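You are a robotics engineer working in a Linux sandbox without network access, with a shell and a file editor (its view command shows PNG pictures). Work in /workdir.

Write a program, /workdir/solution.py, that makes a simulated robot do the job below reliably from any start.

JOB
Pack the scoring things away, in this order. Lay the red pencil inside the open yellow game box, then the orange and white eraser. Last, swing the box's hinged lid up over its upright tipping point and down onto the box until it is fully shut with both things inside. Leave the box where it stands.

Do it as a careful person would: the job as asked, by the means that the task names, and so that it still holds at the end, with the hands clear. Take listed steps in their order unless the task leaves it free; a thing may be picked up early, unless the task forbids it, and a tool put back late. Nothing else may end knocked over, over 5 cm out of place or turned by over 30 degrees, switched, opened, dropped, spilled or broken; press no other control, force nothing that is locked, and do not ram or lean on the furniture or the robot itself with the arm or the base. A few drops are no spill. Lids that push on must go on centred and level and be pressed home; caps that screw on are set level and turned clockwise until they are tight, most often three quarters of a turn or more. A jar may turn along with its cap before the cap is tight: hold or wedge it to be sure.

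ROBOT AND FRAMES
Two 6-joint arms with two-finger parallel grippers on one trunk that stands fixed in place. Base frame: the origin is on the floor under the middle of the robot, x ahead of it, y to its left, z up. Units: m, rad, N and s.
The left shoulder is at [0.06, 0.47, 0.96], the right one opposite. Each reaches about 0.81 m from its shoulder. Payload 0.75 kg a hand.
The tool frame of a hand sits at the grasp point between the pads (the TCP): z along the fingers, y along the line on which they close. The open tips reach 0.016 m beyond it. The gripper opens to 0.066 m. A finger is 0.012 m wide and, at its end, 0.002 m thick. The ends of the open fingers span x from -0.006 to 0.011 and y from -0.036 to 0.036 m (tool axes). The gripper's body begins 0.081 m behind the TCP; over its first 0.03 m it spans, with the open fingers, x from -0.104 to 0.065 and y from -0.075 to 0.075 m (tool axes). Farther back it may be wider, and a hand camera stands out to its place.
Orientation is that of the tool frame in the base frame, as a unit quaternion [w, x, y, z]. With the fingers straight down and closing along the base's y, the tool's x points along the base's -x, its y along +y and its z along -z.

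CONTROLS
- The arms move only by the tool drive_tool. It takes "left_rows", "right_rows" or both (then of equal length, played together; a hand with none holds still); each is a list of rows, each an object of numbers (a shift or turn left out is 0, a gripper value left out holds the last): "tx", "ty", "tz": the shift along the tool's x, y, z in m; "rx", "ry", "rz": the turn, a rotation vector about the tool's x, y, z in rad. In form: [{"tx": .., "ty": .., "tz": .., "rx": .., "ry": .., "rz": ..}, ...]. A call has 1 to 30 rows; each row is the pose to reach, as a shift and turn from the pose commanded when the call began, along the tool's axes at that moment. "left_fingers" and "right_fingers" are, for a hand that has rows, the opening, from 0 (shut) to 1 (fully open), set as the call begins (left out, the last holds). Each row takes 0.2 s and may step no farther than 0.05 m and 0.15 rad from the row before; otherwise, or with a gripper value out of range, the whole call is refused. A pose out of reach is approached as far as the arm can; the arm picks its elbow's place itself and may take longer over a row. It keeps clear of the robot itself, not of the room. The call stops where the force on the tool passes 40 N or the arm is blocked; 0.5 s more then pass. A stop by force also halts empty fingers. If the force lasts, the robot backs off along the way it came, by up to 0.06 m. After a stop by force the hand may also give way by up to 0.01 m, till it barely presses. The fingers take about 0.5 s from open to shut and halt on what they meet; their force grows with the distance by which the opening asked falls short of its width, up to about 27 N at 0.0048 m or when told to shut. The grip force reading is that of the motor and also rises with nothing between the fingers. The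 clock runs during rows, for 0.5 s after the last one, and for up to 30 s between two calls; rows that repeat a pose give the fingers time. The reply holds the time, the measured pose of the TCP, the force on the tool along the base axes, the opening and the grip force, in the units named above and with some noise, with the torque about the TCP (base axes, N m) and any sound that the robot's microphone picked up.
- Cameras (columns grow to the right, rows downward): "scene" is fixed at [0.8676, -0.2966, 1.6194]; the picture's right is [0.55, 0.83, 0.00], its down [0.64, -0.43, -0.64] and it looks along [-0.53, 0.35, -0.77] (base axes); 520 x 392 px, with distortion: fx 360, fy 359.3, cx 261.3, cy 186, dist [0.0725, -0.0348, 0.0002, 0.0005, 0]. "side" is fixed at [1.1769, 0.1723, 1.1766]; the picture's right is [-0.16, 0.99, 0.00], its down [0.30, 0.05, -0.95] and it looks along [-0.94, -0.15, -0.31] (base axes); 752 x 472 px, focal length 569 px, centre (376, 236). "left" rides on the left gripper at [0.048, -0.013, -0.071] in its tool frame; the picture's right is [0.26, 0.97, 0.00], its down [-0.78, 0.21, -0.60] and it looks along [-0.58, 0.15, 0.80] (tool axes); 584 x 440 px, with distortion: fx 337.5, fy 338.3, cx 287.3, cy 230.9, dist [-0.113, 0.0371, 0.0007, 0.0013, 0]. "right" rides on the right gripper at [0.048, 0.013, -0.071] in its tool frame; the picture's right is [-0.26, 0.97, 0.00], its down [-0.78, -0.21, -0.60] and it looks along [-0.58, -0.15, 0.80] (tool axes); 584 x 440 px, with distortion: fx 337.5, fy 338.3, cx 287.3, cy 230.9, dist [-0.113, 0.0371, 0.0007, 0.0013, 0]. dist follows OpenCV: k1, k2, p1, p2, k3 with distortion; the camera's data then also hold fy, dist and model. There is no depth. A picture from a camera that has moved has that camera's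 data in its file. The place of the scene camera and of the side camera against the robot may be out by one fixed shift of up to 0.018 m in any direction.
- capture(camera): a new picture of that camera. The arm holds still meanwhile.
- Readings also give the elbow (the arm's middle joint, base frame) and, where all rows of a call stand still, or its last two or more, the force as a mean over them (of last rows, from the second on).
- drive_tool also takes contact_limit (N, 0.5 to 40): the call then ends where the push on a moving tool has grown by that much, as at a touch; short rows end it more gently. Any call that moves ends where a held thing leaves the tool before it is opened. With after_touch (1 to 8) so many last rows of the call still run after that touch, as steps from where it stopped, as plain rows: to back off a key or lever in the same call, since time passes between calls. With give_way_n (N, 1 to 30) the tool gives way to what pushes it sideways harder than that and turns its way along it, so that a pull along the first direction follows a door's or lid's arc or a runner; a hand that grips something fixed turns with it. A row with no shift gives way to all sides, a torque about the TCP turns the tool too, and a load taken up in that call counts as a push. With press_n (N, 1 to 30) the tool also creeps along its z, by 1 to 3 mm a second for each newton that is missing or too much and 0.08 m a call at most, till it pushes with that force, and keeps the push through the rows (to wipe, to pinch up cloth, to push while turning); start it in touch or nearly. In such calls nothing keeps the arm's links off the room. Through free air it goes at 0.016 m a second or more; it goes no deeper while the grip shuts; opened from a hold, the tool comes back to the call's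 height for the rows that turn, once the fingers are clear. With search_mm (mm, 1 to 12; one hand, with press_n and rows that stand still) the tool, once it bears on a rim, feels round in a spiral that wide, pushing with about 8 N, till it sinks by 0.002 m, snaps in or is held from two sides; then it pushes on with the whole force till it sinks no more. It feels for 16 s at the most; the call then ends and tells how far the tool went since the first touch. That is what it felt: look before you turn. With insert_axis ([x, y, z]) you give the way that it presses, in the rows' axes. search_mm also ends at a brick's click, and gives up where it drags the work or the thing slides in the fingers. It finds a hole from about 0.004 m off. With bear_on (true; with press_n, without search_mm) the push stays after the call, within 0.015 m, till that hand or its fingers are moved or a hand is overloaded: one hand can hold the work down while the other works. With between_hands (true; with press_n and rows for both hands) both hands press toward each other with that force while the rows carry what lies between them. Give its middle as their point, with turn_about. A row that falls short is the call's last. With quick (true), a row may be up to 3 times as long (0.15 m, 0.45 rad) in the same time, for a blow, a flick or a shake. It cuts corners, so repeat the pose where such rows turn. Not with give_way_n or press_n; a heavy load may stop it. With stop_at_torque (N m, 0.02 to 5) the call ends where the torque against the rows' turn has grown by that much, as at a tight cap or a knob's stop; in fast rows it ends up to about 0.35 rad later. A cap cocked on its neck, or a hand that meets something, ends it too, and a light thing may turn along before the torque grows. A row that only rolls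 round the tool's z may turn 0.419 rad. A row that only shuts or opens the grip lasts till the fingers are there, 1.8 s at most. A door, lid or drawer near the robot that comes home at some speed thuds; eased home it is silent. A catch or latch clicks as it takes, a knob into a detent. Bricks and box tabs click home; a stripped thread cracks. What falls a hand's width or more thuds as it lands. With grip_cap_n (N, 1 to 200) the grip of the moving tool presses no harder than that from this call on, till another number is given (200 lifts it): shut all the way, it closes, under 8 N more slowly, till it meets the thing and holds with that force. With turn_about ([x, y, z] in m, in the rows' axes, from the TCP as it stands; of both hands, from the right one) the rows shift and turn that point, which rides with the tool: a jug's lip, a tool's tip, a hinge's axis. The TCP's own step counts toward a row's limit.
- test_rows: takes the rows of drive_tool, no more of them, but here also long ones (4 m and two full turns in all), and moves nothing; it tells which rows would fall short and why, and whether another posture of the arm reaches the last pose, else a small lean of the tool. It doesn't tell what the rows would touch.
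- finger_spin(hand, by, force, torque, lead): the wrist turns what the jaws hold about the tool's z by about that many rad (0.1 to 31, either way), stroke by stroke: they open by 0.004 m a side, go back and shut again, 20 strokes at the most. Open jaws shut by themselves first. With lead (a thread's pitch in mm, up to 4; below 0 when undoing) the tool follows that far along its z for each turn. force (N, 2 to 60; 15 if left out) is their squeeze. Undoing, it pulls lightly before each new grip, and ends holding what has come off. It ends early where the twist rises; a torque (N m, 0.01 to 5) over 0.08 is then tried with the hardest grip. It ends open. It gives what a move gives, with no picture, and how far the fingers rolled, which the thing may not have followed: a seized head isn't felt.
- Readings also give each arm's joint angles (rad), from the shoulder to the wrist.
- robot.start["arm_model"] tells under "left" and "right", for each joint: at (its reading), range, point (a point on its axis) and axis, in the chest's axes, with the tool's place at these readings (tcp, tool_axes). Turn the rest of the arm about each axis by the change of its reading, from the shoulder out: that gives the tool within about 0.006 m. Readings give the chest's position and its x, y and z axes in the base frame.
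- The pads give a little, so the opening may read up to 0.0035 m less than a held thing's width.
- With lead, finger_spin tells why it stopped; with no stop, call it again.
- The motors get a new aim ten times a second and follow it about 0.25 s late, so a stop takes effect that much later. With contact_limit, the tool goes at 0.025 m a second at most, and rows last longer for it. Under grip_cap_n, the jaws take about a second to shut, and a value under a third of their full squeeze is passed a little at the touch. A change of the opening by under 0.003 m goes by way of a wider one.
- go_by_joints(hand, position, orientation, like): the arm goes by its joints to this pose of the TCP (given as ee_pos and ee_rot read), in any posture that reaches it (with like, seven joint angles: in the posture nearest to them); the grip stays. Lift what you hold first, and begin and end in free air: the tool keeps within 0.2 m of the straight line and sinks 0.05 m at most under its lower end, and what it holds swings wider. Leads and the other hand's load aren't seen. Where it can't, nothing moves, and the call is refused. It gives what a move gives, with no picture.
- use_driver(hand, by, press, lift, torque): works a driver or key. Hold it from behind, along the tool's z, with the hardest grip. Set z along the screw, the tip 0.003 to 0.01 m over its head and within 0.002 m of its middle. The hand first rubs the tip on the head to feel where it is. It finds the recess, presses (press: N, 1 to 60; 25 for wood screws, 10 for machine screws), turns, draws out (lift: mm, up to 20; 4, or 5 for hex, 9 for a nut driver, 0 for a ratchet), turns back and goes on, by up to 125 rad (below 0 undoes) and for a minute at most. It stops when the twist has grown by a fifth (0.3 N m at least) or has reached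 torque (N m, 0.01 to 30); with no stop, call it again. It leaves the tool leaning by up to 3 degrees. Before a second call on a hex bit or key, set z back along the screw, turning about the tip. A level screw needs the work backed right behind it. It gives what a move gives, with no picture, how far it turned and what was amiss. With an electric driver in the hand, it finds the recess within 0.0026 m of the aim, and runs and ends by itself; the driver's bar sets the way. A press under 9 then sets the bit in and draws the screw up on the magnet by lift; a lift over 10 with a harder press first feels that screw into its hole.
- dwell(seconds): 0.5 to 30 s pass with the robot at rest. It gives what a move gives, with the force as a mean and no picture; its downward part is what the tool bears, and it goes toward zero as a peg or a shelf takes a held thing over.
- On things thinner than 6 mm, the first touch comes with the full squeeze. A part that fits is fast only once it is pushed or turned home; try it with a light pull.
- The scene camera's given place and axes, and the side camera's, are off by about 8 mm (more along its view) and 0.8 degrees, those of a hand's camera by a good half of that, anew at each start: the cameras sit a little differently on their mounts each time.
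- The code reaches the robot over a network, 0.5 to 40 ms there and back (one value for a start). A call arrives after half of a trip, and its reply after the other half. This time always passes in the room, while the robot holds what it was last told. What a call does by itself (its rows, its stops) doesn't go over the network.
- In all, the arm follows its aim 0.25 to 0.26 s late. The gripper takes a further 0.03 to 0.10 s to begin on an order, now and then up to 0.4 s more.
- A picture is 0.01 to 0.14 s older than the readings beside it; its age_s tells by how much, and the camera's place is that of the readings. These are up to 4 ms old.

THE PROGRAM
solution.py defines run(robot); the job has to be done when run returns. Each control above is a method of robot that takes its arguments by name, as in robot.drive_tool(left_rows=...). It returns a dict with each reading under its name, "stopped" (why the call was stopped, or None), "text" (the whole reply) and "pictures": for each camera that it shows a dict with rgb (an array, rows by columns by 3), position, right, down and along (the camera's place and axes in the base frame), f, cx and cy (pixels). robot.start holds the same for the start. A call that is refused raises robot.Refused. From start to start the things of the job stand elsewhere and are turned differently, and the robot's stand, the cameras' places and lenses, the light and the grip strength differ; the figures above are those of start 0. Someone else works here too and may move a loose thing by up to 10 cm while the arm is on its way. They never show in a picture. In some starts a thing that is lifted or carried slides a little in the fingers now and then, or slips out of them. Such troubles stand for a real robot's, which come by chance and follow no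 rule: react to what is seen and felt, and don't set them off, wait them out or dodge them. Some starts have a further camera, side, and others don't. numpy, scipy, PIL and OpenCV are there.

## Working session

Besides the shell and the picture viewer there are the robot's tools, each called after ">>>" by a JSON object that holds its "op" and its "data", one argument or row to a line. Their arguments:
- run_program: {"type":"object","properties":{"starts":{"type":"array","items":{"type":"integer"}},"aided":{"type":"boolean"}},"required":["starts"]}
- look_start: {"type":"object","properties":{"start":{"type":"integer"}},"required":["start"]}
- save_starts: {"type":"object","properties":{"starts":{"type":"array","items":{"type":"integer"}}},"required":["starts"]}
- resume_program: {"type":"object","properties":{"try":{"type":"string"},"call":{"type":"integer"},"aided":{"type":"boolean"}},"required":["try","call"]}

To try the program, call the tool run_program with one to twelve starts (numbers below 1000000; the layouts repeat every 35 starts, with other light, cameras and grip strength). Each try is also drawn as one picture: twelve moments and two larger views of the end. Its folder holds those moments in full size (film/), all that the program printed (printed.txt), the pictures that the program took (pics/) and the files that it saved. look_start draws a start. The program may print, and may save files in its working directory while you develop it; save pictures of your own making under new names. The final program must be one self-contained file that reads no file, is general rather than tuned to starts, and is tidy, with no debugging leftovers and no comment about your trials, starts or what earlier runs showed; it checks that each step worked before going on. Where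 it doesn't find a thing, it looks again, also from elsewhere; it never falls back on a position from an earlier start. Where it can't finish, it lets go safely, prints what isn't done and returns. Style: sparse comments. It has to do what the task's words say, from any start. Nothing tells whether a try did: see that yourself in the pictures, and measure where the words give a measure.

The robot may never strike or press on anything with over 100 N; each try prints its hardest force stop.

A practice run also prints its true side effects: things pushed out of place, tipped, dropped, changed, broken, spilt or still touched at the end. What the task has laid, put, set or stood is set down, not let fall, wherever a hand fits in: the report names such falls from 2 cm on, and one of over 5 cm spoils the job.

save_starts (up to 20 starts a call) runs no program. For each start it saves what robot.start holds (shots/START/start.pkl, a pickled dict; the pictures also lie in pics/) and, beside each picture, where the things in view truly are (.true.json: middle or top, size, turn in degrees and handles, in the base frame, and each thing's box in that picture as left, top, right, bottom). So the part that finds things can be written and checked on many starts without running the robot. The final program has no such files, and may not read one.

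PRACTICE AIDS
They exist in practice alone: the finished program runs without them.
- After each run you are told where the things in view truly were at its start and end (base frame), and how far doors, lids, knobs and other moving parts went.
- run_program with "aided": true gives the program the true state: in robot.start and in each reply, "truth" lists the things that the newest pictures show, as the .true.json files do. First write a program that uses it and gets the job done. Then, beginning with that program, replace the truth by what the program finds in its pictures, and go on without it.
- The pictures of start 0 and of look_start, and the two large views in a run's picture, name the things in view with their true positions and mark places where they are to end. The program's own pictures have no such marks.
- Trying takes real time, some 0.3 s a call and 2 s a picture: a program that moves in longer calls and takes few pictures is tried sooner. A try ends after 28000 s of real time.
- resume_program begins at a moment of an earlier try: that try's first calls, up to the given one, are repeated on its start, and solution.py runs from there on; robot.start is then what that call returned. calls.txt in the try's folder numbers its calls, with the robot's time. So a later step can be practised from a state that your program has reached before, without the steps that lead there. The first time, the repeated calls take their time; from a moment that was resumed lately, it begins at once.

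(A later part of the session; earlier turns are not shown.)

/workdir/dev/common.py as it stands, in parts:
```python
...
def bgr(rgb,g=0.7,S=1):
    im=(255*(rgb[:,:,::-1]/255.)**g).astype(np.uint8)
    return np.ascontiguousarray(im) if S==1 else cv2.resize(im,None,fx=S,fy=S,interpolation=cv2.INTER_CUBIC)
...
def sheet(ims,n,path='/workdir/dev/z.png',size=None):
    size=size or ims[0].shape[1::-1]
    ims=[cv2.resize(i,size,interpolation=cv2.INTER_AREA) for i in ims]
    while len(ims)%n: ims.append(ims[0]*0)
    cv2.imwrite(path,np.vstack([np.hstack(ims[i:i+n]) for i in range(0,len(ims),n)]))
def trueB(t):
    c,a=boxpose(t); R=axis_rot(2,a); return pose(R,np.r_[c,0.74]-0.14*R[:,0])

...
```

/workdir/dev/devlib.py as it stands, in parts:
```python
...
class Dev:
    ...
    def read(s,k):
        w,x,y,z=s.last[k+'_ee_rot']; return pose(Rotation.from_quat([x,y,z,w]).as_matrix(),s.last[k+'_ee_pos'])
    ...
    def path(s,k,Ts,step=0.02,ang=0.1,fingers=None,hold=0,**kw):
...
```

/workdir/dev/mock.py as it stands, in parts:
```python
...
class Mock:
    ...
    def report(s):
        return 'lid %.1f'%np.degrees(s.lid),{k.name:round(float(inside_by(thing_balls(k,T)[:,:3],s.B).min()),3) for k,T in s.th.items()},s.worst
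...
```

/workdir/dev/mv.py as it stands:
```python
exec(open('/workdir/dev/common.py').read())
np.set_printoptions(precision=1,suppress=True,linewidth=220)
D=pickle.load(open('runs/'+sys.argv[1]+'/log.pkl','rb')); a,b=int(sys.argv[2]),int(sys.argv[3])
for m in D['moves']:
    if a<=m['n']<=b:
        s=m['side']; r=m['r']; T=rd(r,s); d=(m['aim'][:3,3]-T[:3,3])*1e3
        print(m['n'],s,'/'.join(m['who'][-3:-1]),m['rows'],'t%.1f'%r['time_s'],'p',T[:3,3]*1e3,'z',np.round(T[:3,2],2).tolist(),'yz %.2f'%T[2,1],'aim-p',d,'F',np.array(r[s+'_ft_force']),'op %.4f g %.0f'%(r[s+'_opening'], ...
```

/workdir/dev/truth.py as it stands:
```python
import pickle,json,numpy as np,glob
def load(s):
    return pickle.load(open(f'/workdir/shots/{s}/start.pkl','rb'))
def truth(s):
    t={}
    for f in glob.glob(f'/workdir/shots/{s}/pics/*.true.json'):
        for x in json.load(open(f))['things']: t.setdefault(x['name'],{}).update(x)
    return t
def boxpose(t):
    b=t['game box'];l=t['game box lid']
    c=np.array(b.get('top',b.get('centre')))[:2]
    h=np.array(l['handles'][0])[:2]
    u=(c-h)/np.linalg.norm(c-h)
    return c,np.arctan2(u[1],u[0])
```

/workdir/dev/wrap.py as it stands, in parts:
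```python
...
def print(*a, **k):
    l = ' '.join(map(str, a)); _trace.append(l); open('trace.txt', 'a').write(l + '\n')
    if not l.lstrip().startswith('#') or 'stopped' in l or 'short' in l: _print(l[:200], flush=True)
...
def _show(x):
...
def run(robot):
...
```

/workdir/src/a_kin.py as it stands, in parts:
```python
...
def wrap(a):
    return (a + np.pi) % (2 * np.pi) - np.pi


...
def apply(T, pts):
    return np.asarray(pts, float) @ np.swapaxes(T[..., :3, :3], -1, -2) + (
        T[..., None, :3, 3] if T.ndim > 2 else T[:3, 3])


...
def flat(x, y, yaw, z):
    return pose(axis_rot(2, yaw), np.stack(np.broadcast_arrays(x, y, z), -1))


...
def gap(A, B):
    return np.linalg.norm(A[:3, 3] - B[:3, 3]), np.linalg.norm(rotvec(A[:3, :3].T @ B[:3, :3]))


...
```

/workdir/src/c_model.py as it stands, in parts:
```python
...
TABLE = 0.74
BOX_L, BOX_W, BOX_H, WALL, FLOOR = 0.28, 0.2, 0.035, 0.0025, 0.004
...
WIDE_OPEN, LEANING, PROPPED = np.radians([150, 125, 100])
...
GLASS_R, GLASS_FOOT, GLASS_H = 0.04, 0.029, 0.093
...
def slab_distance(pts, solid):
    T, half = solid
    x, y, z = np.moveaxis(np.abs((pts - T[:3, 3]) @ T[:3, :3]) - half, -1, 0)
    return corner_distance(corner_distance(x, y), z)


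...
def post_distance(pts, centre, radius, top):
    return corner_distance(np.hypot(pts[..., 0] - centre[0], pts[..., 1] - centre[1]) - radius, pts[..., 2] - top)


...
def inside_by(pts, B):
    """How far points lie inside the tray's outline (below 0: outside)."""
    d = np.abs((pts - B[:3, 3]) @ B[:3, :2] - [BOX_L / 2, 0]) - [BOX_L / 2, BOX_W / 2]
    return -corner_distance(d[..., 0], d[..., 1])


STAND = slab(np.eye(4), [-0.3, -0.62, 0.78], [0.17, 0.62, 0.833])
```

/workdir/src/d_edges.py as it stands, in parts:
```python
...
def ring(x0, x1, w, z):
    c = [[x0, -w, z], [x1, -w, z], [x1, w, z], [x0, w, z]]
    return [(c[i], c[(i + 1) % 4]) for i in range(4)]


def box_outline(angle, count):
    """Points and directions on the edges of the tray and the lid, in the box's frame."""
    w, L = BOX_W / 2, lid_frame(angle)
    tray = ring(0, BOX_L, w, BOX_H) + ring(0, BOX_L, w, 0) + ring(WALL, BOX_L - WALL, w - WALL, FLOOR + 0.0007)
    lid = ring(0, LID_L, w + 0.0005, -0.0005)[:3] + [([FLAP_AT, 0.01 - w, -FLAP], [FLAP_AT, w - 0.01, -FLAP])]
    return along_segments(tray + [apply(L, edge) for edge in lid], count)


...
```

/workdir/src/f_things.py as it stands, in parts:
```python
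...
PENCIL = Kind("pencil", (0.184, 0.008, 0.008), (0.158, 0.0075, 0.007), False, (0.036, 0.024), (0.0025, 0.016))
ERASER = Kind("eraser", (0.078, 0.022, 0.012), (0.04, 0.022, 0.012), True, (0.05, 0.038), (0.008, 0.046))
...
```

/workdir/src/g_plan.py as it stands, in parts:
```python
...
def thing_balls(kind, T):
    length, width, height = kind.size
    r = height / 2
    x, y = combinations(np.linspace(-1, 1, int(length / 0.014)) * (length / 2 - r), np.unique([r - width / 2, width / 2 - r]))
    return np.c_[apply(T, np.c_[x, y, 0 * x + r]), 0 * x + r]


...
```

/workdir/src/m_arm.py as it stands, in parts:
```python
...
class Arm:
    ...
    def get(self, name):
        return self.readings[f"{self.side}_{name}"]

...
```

View /tmp/a.png

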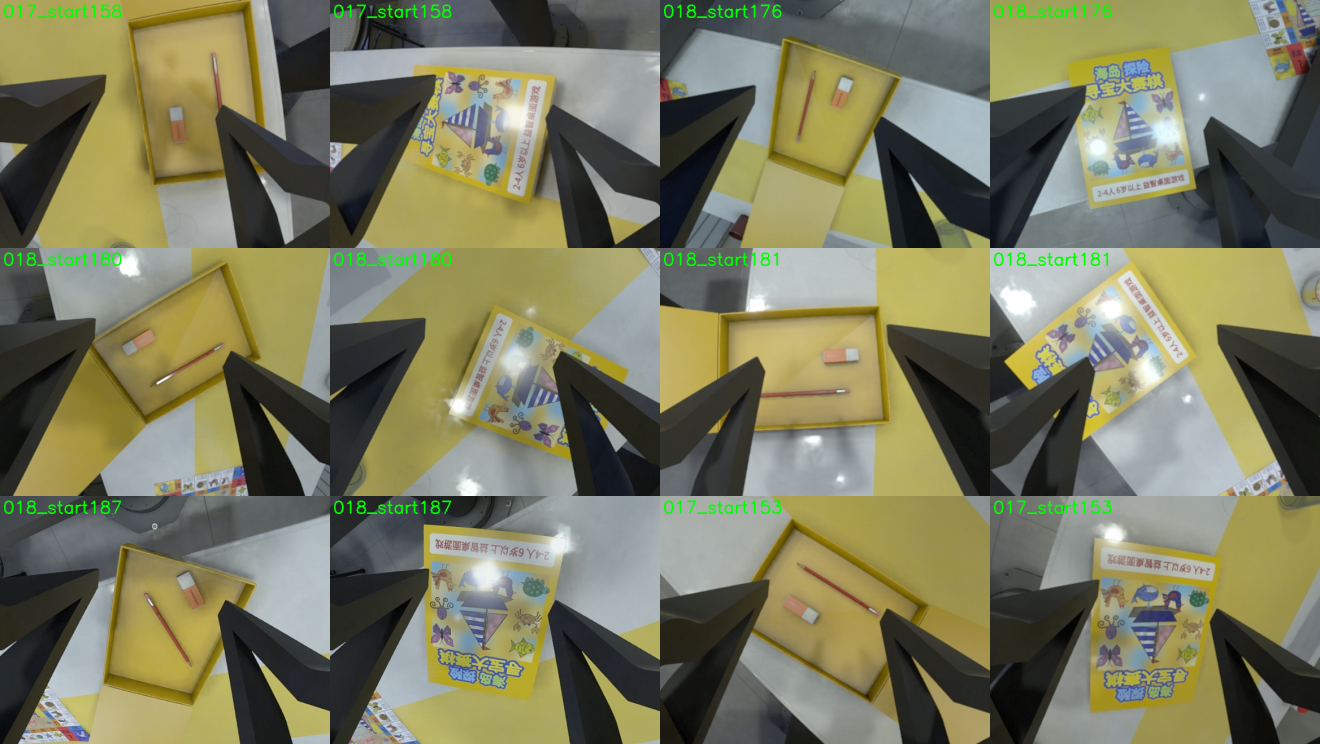

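```bash
cd /workdir; sed -n '/#53 /,/#105 /p' runs/018_start191/trace.txt | cut -c1-200; python3 dev/mv.py 018_start191 55 86; python3 - <<'EOF'
exec(open('/workdir/dev/common.py').read())
ims=[bgr(cv2.imread('runs/018_start191/c%03d.png'%i)[:,:,::-1]) for i in (6,8,9)]+[bgr(cv2.imread(f)[:,:,::-1]) for f in sorted(glob.glob('runs/018_start191/film/*'))[5:8]]
sheet(ims,3,'/tmp/a.png',(520,392)); print(sorted(glob.glob('runs/018_start191/film/*')))
EOF
```

```text
#53 t91 observe [left] -> fit(56 0.71 n144)  box 0.394 0.108 289.0 lid 149.2 c007 g[]
#53 t91 believed [eraser, left] -> [(0.444 0.222 0.740 -154) s0.81 v1.00] 
#53 t91 locate [eraser] -> (0.444 0.222 0.740 -154) 
#53 t91 choose [eraser, (0.444 0.222 0.740 -154), 0] -> [3.1543, left, grasp(c3.15 pitch -40 open 0.050 place(c0.96 (0.468 -0.041 0.744 -71)))] 
#54 t94 route [[-0.319, 1.019, 0.975, -0.467, 1.674, 2.447]] -> route(c0.90 n72) 
#57 t104 observe [left] -> fit(29 0.75 n72)  box 0.388 0.110 289.4 lid 149.4 c008 g[]
#57 t104 sightings [left, eraser, [0.444, 0.222, 0.74], [0.1700, 0.1700]] -> [(0.441 0.227 0.740 24) s0.54 v1.00] 
#79 t127 touch_down [0.7400] -> 0.7423 
#79 t127 settle [left, 0.7400] -> 0.0023 
#81 t131 pick [left, eraser, (0.444 0.222 0.740 -154), grasp(c3.15 pitch -40 open 0.050 place(c0.96 (0.468 -0.041 0.744 -71)))] -> None 
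#81 t131 place [eraser, (0.004 0.000 0.018 180), [-0.32, 1.006, 0.985, -0.456, 1.682, 2.48]] -> place(c1.01 (0.464 -0.038 0.744 -71)) 
#81 t131 route [[-0.813, 0.845, 1.262, -0.626, 0.462, 0.905], arr] -> route(c1.80 n73) 
#84 t140 observe [scene] -> None  box 0.388 0.110 289.3 lid 149.4 c009 g[]
#84 t140 find_lid [[scene]] -> False  box 0.388 0.110 289.3 lid 149.4 c009 g[]
#84 t140 find_box [[scene]] -> True  box 0.398 0.104 286.0 lid 149.4 c009 g[]
#84 t140 box_moved [] -> False 
#100 t160 touch_down [0.7440] -> 0.7476 
#102 t163 lay [place(c0.96 (0.468 -0.041 0.744 -71))] -> True 
#102 t163 route [[-1.149, 0.585, 1.057, 0.619, 1.27, 2.064]] -> route(c0.58 n53) 
#105 t170 observe [left] -> fit(126 0.85 n234)  box 0.395 0.105 286.1 lid 149.5 c010 g[]
55 left take/follow 30 t100.4 p [505.1 254.6 886.3] z [-0.42, -0.47, -0.78] yz -0.53 aim-p [ 3.2 46.5 45.8] F [-22.7   6.4   0.2] op 0.0499 g 0 
56 left take/follow 17 t104.3 p [477.7 235.  790.2] z [-0.57, -0.3, -0.77] yz -0.00 aim-p [29.4 18.2 98.6] F [-9.1  3.3  5.1] op 0.0499 g 0 
58 left pick/follow 3 t106.2 p [473.9 239.2 787.1] z [-0.58, -0.28, -0.77] yz -0.00 aim-p [ 3.3 -4.5  3.5] F [10.6 -3.5  0.1] op 0.0499 g 0 
59 left pick/follow 7 t108.1 p [458.4 232.7 767.7] z [-0.58, -0.28, -0.77] yz 0.00 aim-p [16.7  7.  24.8] F [23.8 -8.9 -8.9] op 0.0499 g 0 
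60 left g/touch_down 2 t109.0 p [458.6 232.3 767.1] z [-0.57, -0.28, -0.77] yz 0.01 aim-p [ 6.6 -3.9 20. ] F [18.6 -5.8 -7.4] op 0.0499 g 0 
61 left g/touch_down 2 t110.0 p [459.  232.1 767. ] z [-0.57, -0.28, -0.77] yz 0.01 aim-p [ 6.2 -3.7 18.1] F [12.6 -4.1 -4.9] op 0.0499 g 0 
62 left g/touch_down 2 t110.9 p [459.4 232.  767.1] z [-0.57, -0.28, -0.77] yz 0.01 aim-p [ 5.8 -3.6 16. ] F [ 4.3  0.3 -2.7] op 0.0499 g 0 
63 left g/touch_down 2 t111.9 p [460.1 231.6 766.7] z [-0.56, -0.28, -0.78] yz 0.01 aim-p [ 5.1 -3.2 14.4] F [ 7.6 -1.4 -2.3] op 0.0499 g 0 
64 left g/touch_down 2 t112.8 p [460.6 231.4 766.5] z [-0.56, -0.28, -0.78] yz 0.02 aim-p [ 4.6 -3.  12.6] F [ 6.4 -2.  -2. ] op 0.0499 g 0 
65 left g/touch_down 2 t113.8 p [460.8 231.  766.2] z [-0.56, -0.28, -0.78] yz 0.02 aim-p [ 4.4 -2.6 10.9] F [ 1.7  0.1 -0.3] op 0.0499 g 0 
66 left g/touch_down 2 t114.7 p [461.1 230.8 766. ] z [-0.56, -0.29, -0.78] yz 0.02 aim-p [ 4.1 -2.4  9.1] F [-5.3  2.2  1.7] op 0.0499 g 0 
67 left g/touch_down 2 t115.6 p [461.9 230.6 765.6] z [-0.55, -0.29, -0.78] yz 0.03 aim-p [ 3.3 -2.2  7.5] F [-1.   0.9  2.2] op 0.0499 g 0 
68 left g/touch_down 2 t116.6 p [462.2 230.3 765.3] z [-0.55, -0.29, -0.78] yz 0.03 aim-p [ 3.  -1.9  5.8] F [-3.9  2.1  2.6] op 0.0499 g 0 
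69 left g/touch_down 2 t117.5 p [462.2 230.1 765.2] z [-0.55, -0.29, -0.78] yz 0.03 aim-p [ 3.  -1.7  3.9] F [-12.5   5.1   4.1] op 0.0499 g 0 
70 left g/touch_down 2 t118.4 p [463.1 229.7 764.9] z [-0.55, -0.29, -0.78] yz 0.03 aim-p [ 2.1 -1.3  2.2] F [-11.2   4.5   5.7] op 0.0499 g 0 
71 left g/touch_down 2 t119.4 p [463.2 229.6 762.8] z [-0.55, -0.29, -0.79] yz 0.03 aim-p [ 2.  -1.2  2.3] F [-10.6   4.3   6. ] op 0.0499 g 0 
72 left g/touch_down 2 t120.3 p [462.8 229.9 760.5] z [-0.55, -0.29, -0.78] yz 0.03 aim-p [ 2.4 -1.5  2.6] F [-13.8   5.3   5.5] op 0.0499 g 0 
73 left g/touch_down 2 t121.2 p [462.9 229.6 758.7] z [-0.55, -0.29, -0.79] yz 0.03 aim-p [ 2.3 -1.2  2.4] F [-10.    4.    5.7] op 0.0499 g 0 
74 left g/touch_down 2 t122.2 p [462.7 229.8 757.9] z [-0.55, -0.29, -0.79] yz 0.03 aim-p [ 2.5 -1.4  1.2] F [-15.7   5.7   7.4] op 0.0503 g 1 
75 left g/touch_down 2 t123.1 p [462.8 229.7 757.8] z [-0.55, -0.29, -0.79] yz 0.03 aim-p [ 2.4 -1.3 -0.7] F [-18.    7.9  11.6] op 0.0503 g 1 
76 left touch_down/ease 2 t124.1 p [462.8 229.7 757.8] z [-0.55, -0.29, -0.78] yz 0.03 aim-p [ 2.4 -1.3 -2.7] F [-10.5   5.5   5.4] op 0.0506 g 1 
77 left touch_down/ease 2 t125.0 p [462.8 229.7 757.9] z [-0.55, -0.29, -0.78] yz 0.03 aim-p [ 2.4 -1.3  1.9] F [-4.5  3.1  3.2] op 0.0505 g 1 
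78 left touch_down/ease 2 t126.0 p [462.7 229.8 757.9] z [-0.55, -0.29, -0.78] yz 0.03 aim-p [ 2.5 -1.4  4.5] F [-1.  -0.5  1. ] op 0.0501 g 0 
79 left touch_down/ease 2 t126.9 p [462.2 229.9 758.1] z [-0.55, -0.29, -0.78] yz 0.03 aim-p [ 3.  -1.5  6.3] F [ 3.9 -1.3 -2.5] op 0.0501 g 0 
80 left pick/fingers 4 t128.4 p [462.2 229.8 758.3] z [-0.55, -0.29, -0.78] yz 0.03 aim-p [ 3.  -1.4  8.1] F [-0.1  0.8  0.4] op 0.0211 g 33 
81 left pick/follow 8 t130.6 p [476.6 240.4 794. ] z [-0.57, -0.28, -0.77] yz 0.01 aim-p [-11.4 -12.  -27.6] F [-23.4   6.7   3.9] op 0.0211 g 33 
82 left take/follow 30 t138.2 p [472.9  -6.3 809.2] z [0.1, -0.61, -0.78] yz -0.01 aim-p [  7.4 247.2 -12.5] F [ 16.7 -13.7  -8.4] op 0.0210 g 33 
83 left take/follow 5 t139.7 p [463.8 -28.  810.7] z [0.23, -0.61, -0.76] yz -0.01 aim-p [14.  16.9 27.5] F [ 17.6 -15.7  -9.1] op 0.0210 g 33 
85 left line/follow 6 t145.9 p [464.5 -29.2 781.6] z [0.23, -0.61, -0.76] yz -0.01 aim-p [ 3.4 -4.1 59.4] F [-12.6  12.1   6.3] op 0.0210 g 33 
86 left g/touch_down 2 t146.8 p [464.6 -29.2 779.7] z [0.23, -0.61, -0.76] yz -0.01 aim-p [ 3.1 -3.8  6.3] F [-10.   10.9   7.3] op 0.0210 g 33 
['runs/018_start191/film/00_0s.png', 'runs/018_start191/film/01_10s.png', 'runs/018_start191/film/02_35s.png', 'runs/018_start191/film/03_51s.png', 'runs/018_start191/film/04_68s.png', 'runs/018_start191/film/05_84s.png', 'runs/018_start191/film/06_112s.png', 'runs/018_start191/film/07_138s.png', 'runs/018_start191/film/08_156s.png', 'runs/018_start191/film/09_195s.png', 'runs/018_start191/film/10_234s.png', 'runs/018_start191/film/11_271s.png']
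```

View /tmp/a.png

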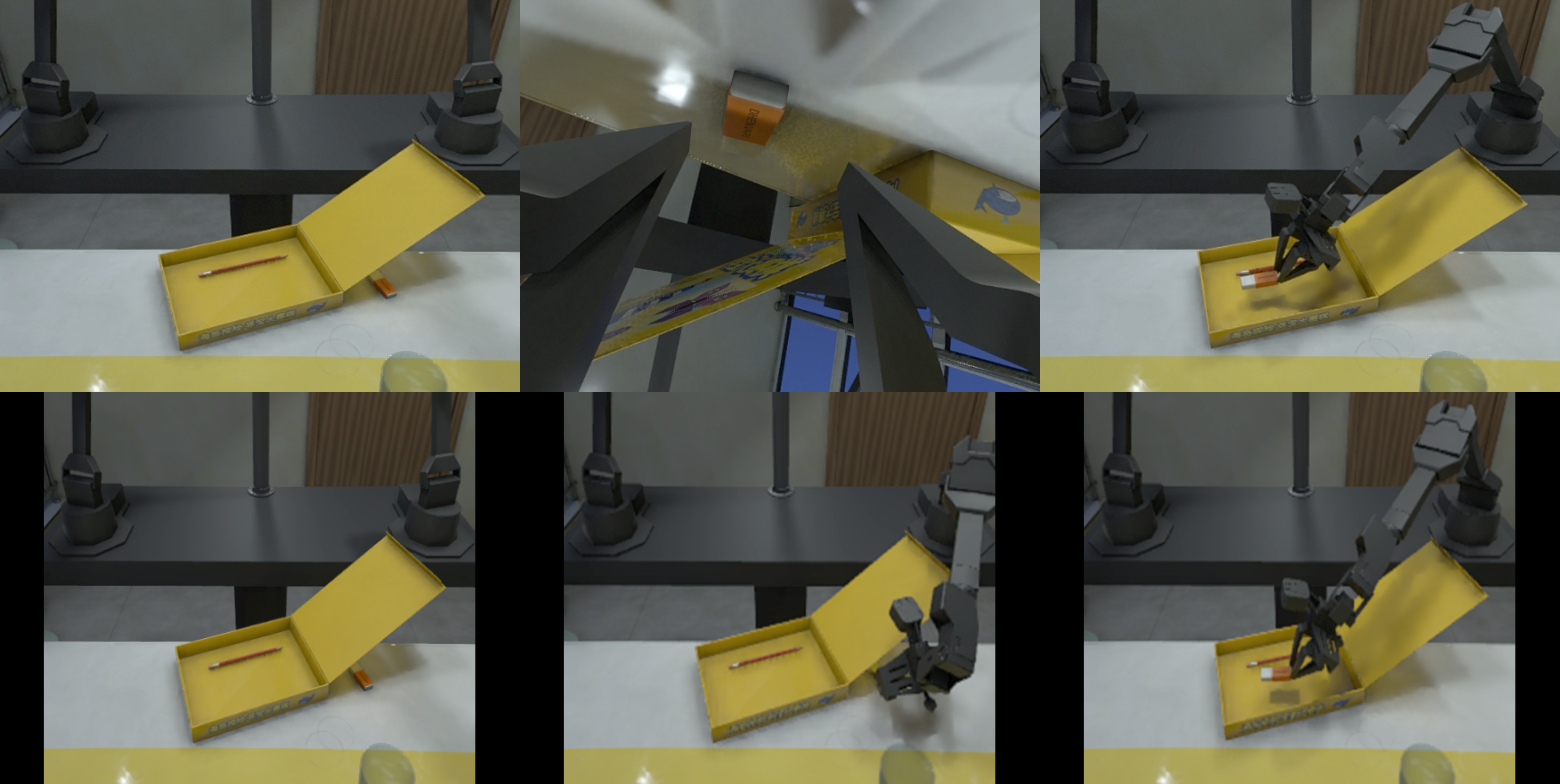

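```bash
cd /workdir; ls -t dev | head -40; for f in q1 q5 q7; do echo "== $f"; cat dev/$f.py; done; cat dev/mock.py
```

```text
chk.py
t2.py
t1.py
h14.py
h13.py
h12.py
h11.py
h10.py
h7.py
h8.py
h9.py
h6.py
hset.py
h5.py
h4.py
h3.py
h2.py
h1.py
q7.py
mk.sh
wrap.py
mock.py
z3.py
z2.py
g5.py
g4.py
g3.py
g2.py
g1.py
z1.py
q6.py
q5.py
ed.py
show.py
ev.sh
evalset.py
mkset.py
det.py
boxmove.py
mv.py
== q1
exec(open('/workdir/dev/p1.py').read().split("if __name__")[0])
np.set_printoptions(precision=2,suppress=True,linewidth=220)
PARK={k:np.array([0.3*s,-0.34,1.585,0,1.6,0]) for k,s in SIDES.items()}
GL={0:(.67,.3),2:(.69,.31),4:(.58,.3),6:(.73,.14),7:(.62,.27),8:(.73,.14),9:(.67,.29),11:(.57,.31),15:(.68,.39),16:(.67,.19),18:(.63,.35),20:(.63,.36),22:(.64,.45),23:(.62,.35),30:(.59,.3),31:(.63,.37),32:(.63,.25),33:(.63,.26),34:(.67,.3)}
def setup(s):
    st=load(s); t=truth(s); ch={k:Chain(st,k) for k in SIDES}; W=World(ch); B=trueB(t); W.x[:3]=B[0,3],B[1,3],np.arctan2(B[1,0],B[0,0])
    W.glasses=[np.array(GL[s])] if s in GL else []
    th={k:flat(*t[k.name]['centre'][:2],np.radians(t[k.name]['yaw']),TABLE) for k in(PENCIL,ERASER)}
    return st,W,th,{k:Planner(W,k) for k in SIDES}
if __name__=='__main__':
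  for s in range(int(sys.argv[1]),35,2):
    st,W,th,P=setup(s); o=[]; t0=time.time()
    for a,b in((WIDE_OPEN,0),(WIDE_OPEN,PROPPED),(PROPPED,0)):
        r={k:P[k].swing(a,b) for k in SIDES}; o.append(' '.join('%s%.2f'%(k[0],x.cost) if x.cost<np.inf else '  -  ' for k,x in r.items()))
    t1=time.time()
    for kind in(PENCIL,ERASER):
        for lid in(WIDE_OPEN,PROPPED):
            r={k:P[k].transfer(kind,th[kind],PARK[k],lid) for k in SIDES}; o.append(' '.join('%s%.2f'%(k[0],x.cost) if x.cost<np.inf else '  -  ' for k,x in r.items()))
    print(s,' | '.join(o),'t %.1f %.1f'%(t1-t0,time.time()-t1),flush=True)
== q5
exec(open('/workdir/dev/q1.py').read().split("if __name__=='__main__':\n  for s")[0])
rng=np.random.default_rng(int(sys.argv[1])); n=0; res={}
for s in range(int(sys.argv[1]),35,2):
    st,W,th,P=setup(s)
    for kind in(PENCIL,ERASER):
        for j in range(4):
            a=rng.uniform(0,6.283); d=rng.uniform(0.06,0.1); T=shifted(th[kind],d*np.array([np.cos(a),np.sin(a),0])); b=thing_balls(kind,T)[:,:3]
            ins=inside_by(b,W.box).max()
            if ins>-0.01 or T[0,3]<0.29: continue
            far=min(np.linalg.norm(p.chain.shoulder[:2]-T[:2,3]) for p in P.values()); best=(np.inf,)
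            for lid in(WIDE_OPEN,PROPPED):
                for k,p in P.items():
                    g=p.grasps(kind,T,lid)
                    if g and g[0].cost<best[0]: best=(g[0].cost,lid,k,g[0])
                if best[0]<np.inf: break
            n+=1
            if best[0]>2.2: print(s,kind.name,T[:2,3],'far %.3f wall %.3f'%(far,-ins),'NONE' if best[0]==np.inf else 'c%.2f lid %.0f %s pitch %.0f open %.3f'%(best[0],np.degrees(best[1]),best[2],np.degrees(best[3].pitch),best[3].opening),flush=True)
print(n)
== q7
exec(open('/workdir/dev/q1.py').read().split("if __name__=='__main__':\n  for s")[0])
D=pickle.load(open('runs/013_start33/log.pkl','rb')); e=D['log'][-1]; st=D['start']
ch={k:Chain(st,k) for k in SIDES}; W=World(ch); W.x=e['x'].copy(); W.laid={PENCIL:e['laid']['pencil']}; W.glasses=[np.array([.63,.26])]
P=Planner(W,'left'); g=P.transfer(ERASER,flat(0.627,0.384,np.radians(122),TABLE),PARK['left'],WIDE_OPEN); load=thing_balls(ERASER,g.grip)
for i in range(6):
    t0=time.time(); r=P.route(g.path[-1],g.place.path[-1],0.021,load); print(r.cost,time.time()-t0,r.path is not None and P.room(r.path,0.021,load).load.max())
for d in (0,1/3,2/3,1):
    W.daring=d; t0=time.time(); G=P.grasps(ERASER,flat(0.688,0.309,np.radians(118),TABLE)); t1=time.time(); g=P.transfer(ERASER,flat(0.688,0.309,np.radians(118),TABLE),PARK['left'],WIDE_OPEN)
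    print(d,len(G),G and (G[0].cost,G[0].pitch,G[0].opening),g.cost,t1-t0,time.time()-t1)
    if G and g.cost==np.inf: t0=time.time(); g=P.detour(ERASER,flat(0.688,0.309,np.radians(118),TABLE)); print('  detour',g.cost,g.place and g.place.spot[:2,3],time.time()-t0)
exec(open('/workdir/dev/common.py').read())
import copy,os
class Mock:
    class Refused(Exception): pass
    def __init__(s,n,seed=0):
        s.start=load(n); s.st={k:v for k,v in s.start.items() if k not in('pictures','arm_model')}; t=truth(n); s.B=trueB(t); s.lid=WIDE_OPEN
        s.ch={k:Chain(s.start,k) for k in SIDES}; s.cmd={k:rd(s.st,k) for k in SIDES}; s.T=dict(s.cmd); s.held={}; s.want={k:MAX_GAP for k in SIDES}
        s.th={k:flat(*t[k.name]['centre'][:2],np.radians(t[k.name]['yaw']),TABLE) for k in(PENCIL,ERASER)}
        s.cam={k:View(k,p) for k,p in s.start['pictures'].items()}; s.mount={k:inv(s.cmd[k])@s.cam[k].given for k in SIDES}; s.rng=np.random.default_rng(seed); s.worst={}; s.q={}
    def note(s,k,v):
        if v<s.worst.get(k,9): s.worst[k]=round(float(v),4)
    def drive_tool(s,**kw):
        k='left' if 'left_rows' in kw else 'right'; rows=kw[k+'_rows']; assert 0<len(rows)<=30; prev=np.eye(4); C=s.cmd[k]; c=s.ch[k]
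        if k+'_fingers' in kw: assert 0<=kw[k+'_fingers']<=1; s.want[k]=kw[k+'_fingers']*MAX_GAP
        op=s.want[k]
        if k in s.held and op>s.held[k][0].size[1]:
            kind,g=s.held.pop(k); T=s.T[k]@g; z=TABLE+FLOOR*(inside_by(T[:3,3],s.B)>0); s.note('-drop',z-T[2,3]); s.th[kind]=flat(*T[:2,3],np.arctan2(T[1,0],T[0,0]),z)
        for kind,T in s.th.items():
            b=apply(inv(s.T[k]),thing_balls(kind,T)[:,:3])
            if k not in s.held and op<0.002 and ((abs(b[:,0])<0.015)&(abs(b[:,1])<s.st[k+'_opening']/2)&(abs(b[:,2]-0.01)<0.009)).any(): s.held[k]=kind,inv(s.T[k])@T
        if k in s.held: op=s.held[k][0].size[1]-0.002
        op1,op=op,s.st[k+'_opening']
        for r in rows:
            D=pose(rot(np.array([r['rx'],r['ry'],r['rz']])),[r['tx'],r['ty'],r['tz']]); d,a=gap(prev,D); assert d<=0.05 and a<=0.15,(d,a); prev=D
            q,sl=c.ik(C@D); s.note('slack',sl); g=c.gravity(q); q=q+1e-3*np.array([0,3.15,1.9,11,3,0])*g; fr=1e-3*(np.array([2.6,7,8,3,3.6,3.6])+np.array([0,1.65,0,0,0,0])*g); q=s.q[k]=np.clip(s.q.get(k,q),q-fr,q+fr); goal=c.fk(q)
            for T in between(s.T[k],goal,np.linspace(0,1,7)[1:]):
                op+=np.clip(op1-op,-0.0025,0.0025); fb=finger_balls(op); P=apply(T,fb[:,:3]); ins=inside_by(P,s.B)>0; fl=TABLE+ins*(FLOOR if s.lid>0.01 else HINGE_Z); pen=max(0,(fl-P[:,2]+fb[:,3]).max()); T=shifted(T,pen*UP); P=P+pen*UP
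                if s.lid>0.01:
                    dist=lambda a:(slab_distance(P,lid_slabs(s.B,a)[0])-fb[:,3]).min()
                    if dist(s.lid)<0:
                        s.lid=next((a for d in np.arange(0.004,0.3,0.004) for a in(s.lid-d,s.lid+d) if dist(a)>0),s.lid); s.note('-over',WIDE_OPEN-s.lid)
                    while (0<s.lid<1.2 and dist(s.lid-0.004)>0): s.lid=max(0,s.lid-0.004)
                    while (1.95<s.lid<WIDE_OPEN and dist(s.lid+0.004)>0): s.lid=min(WIDE_OPEN,s.lid+0.004)
                    s.note('tipwall',(wall_distance(P,s.B)-fb[:,3]).min())
                b=body_balls(k,op); _,el,wr=c.links(q); lb,lr=limb_balls(c,el,wr); PB=np.r_[apply(T,b[:,:3]),lb]; R=np.r_[b[:,3],lr]
                s.note('body',(np.min([wall_distance(PB,s.B),PB[:,2]-TABLE]+[slab_distance(PB,x) for x in lid_slabs(s.B,s.lid)+[STAND]],0)-R).min())
                if k in s.held:
                    lb=thing_balls(s.held[k][0],T@s.held[k][1]); s.note('load',(np.min([wall_distance(lb[:,:3],s.B)]+[slab_distance(lb[:,:3],x) for x in lid_slabs(s.B,s.lid)],0)-lb[:,3]).min()); s.note('-carry',TABLE-(T@s.held[k][1])[2,3])
            s.T[k]=T
        op=op1; s.cmd[k]=C@D; x,y,z,w=Rotation.from_matrix(T[:3,:3]).as_quat(); q=c.ik(T)[0]*c.sign
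        if k in s.held: s.th[s.held[k][0]]=T@s.held[k][1]
        s.st.update({k+'_ee_pos':T[:3,3].tolist(),k+'_ee_rot':[w,x,y,z],k+'_joint angles':np.insert(q,2,0).tolist(),k+'_opening':op,k+'_grasp_force':25. if s.want[k]<0.002 else 0.,k+'_ft_force':[0,0,5+1800*pen],'time_s':s.st['time_s']+0.2*len(rows)+0.5,'stopped':None,'text':'','lid':s.lid})
        return dict(s.st)
    def capture(s,camera):
        v=s.cam[camera]; T=s.T[camera]@s.mount[camera] if camera in SIDES else v.given
        if not hasattr(v,'rays'):
            g=np.stack(np.meshgrid(np.arange(v.w),np.arange(v.h)),-1).reshape(-1,1,2).astype(np.float32)
            v.rays=np.c_[cv2.undistortPoints(g,np.array([[v.f[0],0,v.c[0]],[0,v.f[1],v.c[1]],[0,0,1]]),v.dist)[:,0],np.ones(len(g))].astype(np.float32)
        S=[(slab(np.eye(4),[0.2,-1,0.7],[1.1,1,TABLE]),(190,190,195)),(STAND,(60,60,60)),(slab(s.B,[0,-.1,0],[.28,.1,FLOOR]),(225,185,80))]
        S+=[(x,(200,160,30)) for x in wall_slabs(s.B)+lid_slabs(s.B,s.lid)]
        S+=[(slab(s.th[PENCIL],[-.085,-.0037,0],[.073,.0037,.007]),(170,40,35)),(slab(s.th[ERASER],[-.02,-.011,0],[.02,.011,.012]),(230,120,50)),(slab(s.th[ERASER],[-.025,-.0105,0],[.037,.0105,.0115]),(230,230,230))]
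        depth=np.full(len(v.rays),9,np.float32); im=np.full((len(v.rays),3),90.)
        for (M,h),col in S:
            o=apply(inv(M),T[:3,3]).astype(np.float32); d=(M[:3,:3].T@T[:3,:3]).astype(np.float32)@v.rays.T+1e-12; h=h.astype(np.float32)
            a,b=(-h-o)[:,None]/d,(h-o)[:,None]/d; lo=np.minimum(a,b); e=lo.max(0); hit=(e<np.maximum(a,b).min(0))&(e>0)&(e<depth); depth[hit]=e[hit]
            im[hit]=np.array(col)*(0.65+0.35*np.abs(np.array([.4,.15,.9])@M[:3,:3]))[lo[:,hit].argmax(0)][:,None]
        im=blur(im.reshape(v.h,v.w,3),0.7)+s.rng.normal(size=(v.h,v.w,3))*1.5
        p=dict(s.start['pictures'][camera]); p.update(rgb=np.clip(im,0,255).astype(np.uint8),position=T[:3,3].tolist(),right=T[:3,0].tolist(),down=T[:3,1].tolist(),along=T[:3,2].tolist())
        return {'pictures':{camera:p},'stopped':None,'text':''}
    def report(s):
        return 'lid %.1f'%np.degrees(s.lid),{k.name:round(float(inside_by(thing_balls(k,T)[:,:3],s.B).min()),3) for k,T in s.th.items()},s.worst
if __name__=='__main__':
    exec(open('/workdir/dev/wrap.py').read()); n=int(sys.argv[1]); os.makedirs(f'/tmp/mock{n}',exist_ok=True); os.chdir(f'/tmp/mock{n}')
    m=Mock(n); run(m); print('RESULT',n,*m.report())
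```

```bash
cd /workdir; python3 - <<'EOF'
exec(open('/workdir/dev/common.py').read())
for s in range(35):
    t=truth(s); B=trueB(t); c=apply(B,[0.14,0,0]); o=[]
    for k in(PENCIL,ERASER):
        T=flat(*t[k.name]['centre'][:2],np.radians(t[k.name]['yaw']),TABLE); b=thing_balls(k,T)[:,:3]
        o.append('%s %.2f %5.2f %4.0f wall %.3f'%(k.name[0],*T[:2,3],t[k.name]['yaw'],-inside_by(b,B).max()))
    print('%2d box %.2f %5.2f hd %4.0f |'%(s,c[0],c[1],np.degrees(np.arctan2(B[1,0],B[0,0]))),' | '.join(o))
EOF
```

```text
 0 box 0.47 -0.08 hd   -3 | p 0.52 -0.30  -90 wall 0.026 | e 0.54  0.09 -127 wall 0.050
 1 box 0.46 -0.04 hd  131 | p 0.34 -0.16  165 wall 0.018 | e 0.57  0.14  124 wall 0.094
 2 box 0.52 -0.03 hd  -32 | p 0.41 -0.41  -75 wall 0.217 | e 0.50  0.28  151 wall 0.155
 3 box 0.46 -0.03 hd  135 | p 0.27 -0.11  129 wall 0.078 | e 0.48  0.14   97 wall 0.019
 4 box 0.39  0.07 hd  132 | p 0.33 -0.35 -161 wall 0.219 | e 0.33  0.29 -162 wall 0.051
 5 box 0.50  0.08 hd   25 | p 0.47 -0.17  -52 wall 0.029 | e 0.39  0.32  143 wall 0.130
 6 box 0.50 -0.16 hd    5 | p 0.52 -0.37  143 wall 0.051 | e 0.44  0.04   79 wall 0.077
 7 box 0.44  0.02 hd  -58 | p 0.32 -0.34  -59 wall 0.196 | e 0.32  0.27   -1 wall 0.111
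 8 box 0.50 -0.11 hd  -10 | p 0.53 -0.38   30 wall 0.102 | e 0.54  0.12   12 wall 0.118
 9 box 0.47 -0.08 hd    1 | p 0.38 -0.31   46 wall 0.066 | e 0.58  0.20   67 wall 0.144
10 box 0.57 -0.03 hd   72 | p 0.33 -0.18  -96 wall 0.097 | e 0.68  0.25  -94 wall 0.133
11 box 0.46  0.02 hd   -2 | p 0.42 -0.30  -10 wall 0.209 | e 0.42  0.24  179 wall 0.111
12 box 0.41  0.05 hd  148 | p 0.49 -0.22   48 wall 0.091 | e 0.44  0.27 -141 wall 0.071
13 box 0.47 -0.04 hd   59 | p 0.31 -0.24 -171 wall 0.054 | e 0.56  0.25   -3 wall 0.139
14 box 0.36  0.07 hd   93 | p 0.45 -0.22  131 wall 0.080 | e 0.46  0.28  -95 wall 0.036
15 box 0.55 -0.05 hd  -59 | p 0.34 -0.25   97 wall 0.146 | e 0.41  0.40   74 wall 0.288
16 box 0.43 -0.02 hd  -70 | p 0.43 -0.30  154 wall 0.085 | e 0.43  0.22 -156 wall 0.080
17 box 0.45  0.08 hd   61 | p 0.45 -0.21  155 wall 0.110 | e 0.45  0.42 -101 wall 0.145
18 box 0.42  0.05 hd   88 | p 0.33 -0.34  101 wall 0.172 | e 0.31  0.29 -176 wall 0.092
19 box 0.48  0.10 hd   12 | p 0.38 -0.16  -25 wall 0.108 | e 0.47  0.34   -5 wall 0.131
20 box 0.52  0.00 hd   74 | p 0.41 -0.28 -171 wall 0.126 | e 0.32  0.27  -23 wall 0.140
21 box 0.46 -0.04 hd  141 | p 0.36 -0.31   63 wall 0.085 | e 0.58  0.16  -34 wall 0.124
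22 box 0.49  0.10 hd    1 | p 0.49 -0.25  167 wall 0.229 | e 0.45  0.29   47 wall 0.069
23 box 0.47  0.08 hd   -0 | p 0.46 -0.22  133 wall 0.137 | e 0.43  0.30  -97 wall 0.094
24 box 0.45  0.01 hd -131 | p 0.30 -0.21  161 wall 0.093 | e 0.64  0.32  141 wall 0.208
25 box 0.49  0.11 hd    1 | p 0.51 -0.19 -160 wall 0.174 | e 0.52  0.33 -153 wall 0.098
26 box 0.45 -0.04 hd  -41 | p 0.43 -0.29 -134 wall 0.021 | e 0.47  0.20   73 wall 0.064
27 box 0.50  0.11 hd   90 | p 0.31 -0.16  100 wall 0.114 | e 0.49  0.29   46 wall 0.018
28 box 0.47  0.09 hd   -8 | p 0.43 -0.24  159 wall 0.210 | e 0.35  0.26  -36 wall 0.037
29 box 0.47  0.12 hd   53 | p 0.51 -0.20  -81 wall 0.067 | e 0.40  0.33  -25 wall 0.051
30 box 0.48  0.07 hd   28 | p 0.33 -0.29  -85 wall 0.146 | e 0.39  0.28   -4 wall 0.107
31 box 0.39 -0.08 hd  -77 | p 0.39 -0.33  -51 wall 0.014 | e 0.46  0.27  -26 wall 0.182
32 box 0.46 -0.04 hd  -68 | p 0.37 -0.36  -28 wall 0.168 | e 0.50  0.21 -165 wall 0.071
33 box 0.46 -0.03 hd  -77 | p 0.49 -0.34  -81 wall 0.077 | e 0.41  0.17  100 wall 0.037
34 box 0.47  0.01 hd   30 | p 0.37 -0.26   99 wall 0.046 | e 0.52  0.26   66 wall 0.070
```

```bash
cd /workdir; cat > dev/mock2.py <<'EOF'
exec(open('/workdir/dev/mock.py').read().split("if __name__=='__main__':")[0])
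exec(open('/workdir/dev/wrap.py').read())
seed=int(sys.argv[1]); rng=np.random.default_rng(seed); os.makedirs(f'/tmp/m2/{seed}',exist_ok=True); os.chdir(f'/tmp/m2/{seed}')
if os.path.exists('trace.txt'): os.remove('trace.txt')
m=Mock(seed%35); U=rng.uniform
while True:
    c=np.array([U(.37,.56),U(-.15,.12)]); a=np.radians(U(-150,150)); B=flat(*(c-0.14*np.array([np.cos(a),np.sin(a)])),a,TABLE)
    pts=apply(B,box_outline(WIDE_OPEN,12)[0])
    if slab_distance(pts,STAND).min()>0.015 and apply(B,[e[0] for e in ring(0,BOX_L,.1,0)])[:,0].min()>0.22: break
th={}
for k,xs,ys in((PENCIL,(.28,.54),(-.42,-.12)),(ERASER,(.3,.66),(.17,.42))):
    while True:
        T=flat(U(*xs),c[1]+U(*ys),U(-np.pi,np.pi),TABLE); b=thing_balls(k,T)[:,:3]
        if inside_by(b,B).max()<-0.016 and b[:,0].min()>0.23: th[k]=T; break
while True:
    G=np.array([U(.57,.75),U(.14,.48),TABLE])
    if inside_by(G,B)<-0.1 and gap(flat(*G[:2],0,TABLE),th[ERASER])[0]>0.13 and post_distance(pts,G,GLASS_R,TABLE+GLASS_H).min()>0.02: break
m.B,m.th=B,th
def note_glasses(world,view): world.glasses=[G]
desc='box %.3f %.3f %.0f p %s e %s g %.2f %.2f'%(*c,np.degrees(a),_show(th[PENCIL]),_show(th[ERASER]),*G[:2])
t0=time.time(); run(m); 
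for f in glob.glob('c*.png') if m.lid<0.02 and min(m.report()[1].values())>0 and not os.environ.get('KEEP') else []: os.remove(f)
print('RESULT',seed,*m.report(),desc)
EOF
cat > dev/mk2.sh <<'EOF'
#!/bin/bash
export OMP_NUM_THREADS=1 OPENBLAS_NUM_THREADS=1
mkdir -p /tmp/m2; cd /workdir; printf '%s\n' "$@" | xargs -P2 -I{} sh -c 'timeout 900 nice python3 dev/mock2.py {} > /tmp/m2/{}.txt 2>&1'
EOF
cat > dev/m2s.py <<'EOF'
import glob,re,sys
lo=int(sys.argv[1]) if len(sys.argv)>1 else 0; hi=int(sys.argv[2]) if len(sys.argv)>2 else 1e9
n=ok=0
for f in sorted(glob.glob('/tmp/m2/*.txt'),key=lambda f:int(f[8:-4])):
    if not lo<=int(f[8:-4])<=hi: continue
    t=open(f).read(); r=re.search(r'RESULT (\d+) lid (\S+) (\{.*?\}) (\{.*)',t); e=re.search(r'END t (\d+).*cpu (\d+)',t)
    notes=[l[:70] for l in t.split('\n') if re.match(r'(Not|lid:|pencil:|eraser:|The|Trace|[A-Za-z]*Error)',l)]
    if not r: print(f,'unfinished',notes); continue
    n+=1; w=dict((k,float(v)) for k,v in re.findall(r"'(\S+?)': (-?[\d.e-]+)",r[4])); good=float(r[2])<1 and min(eval(r[3]).values())>0 and not any(x.startswith('Not') for x in notes); ok+=good
    low={k:v for k,v in w.items() if k in('tipwall','body','load') and v<0 or k=='-carry' and v<-0.075}
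    if not good or notes or low or int(e[1])>520: print(r[1],'OK ' if good else 'BAD','t',e[1],'cpu',e[2],low,notes[:4],len(notes),r[4].split('}')[1] if not good else '')
print(ok,'of',n)
EOF
chmod +x dev/mk2.sh; (nohup dev/mk2.sh $(seq 1000 1059) >/dev/null 2>&1 &) ; sleep 100; python3 dev/m2s.py
```

```text
/tmp/m2/1001.txt unfinished ['eraser: no hand can get at the eraser', 'eraser: the fingers missed the eraser', 'eraser: the fingers missed the eraser', 'eraser: the fingers missed the eraser']
/tmp/m2/1003.txt unfinished []
2 of 2
```

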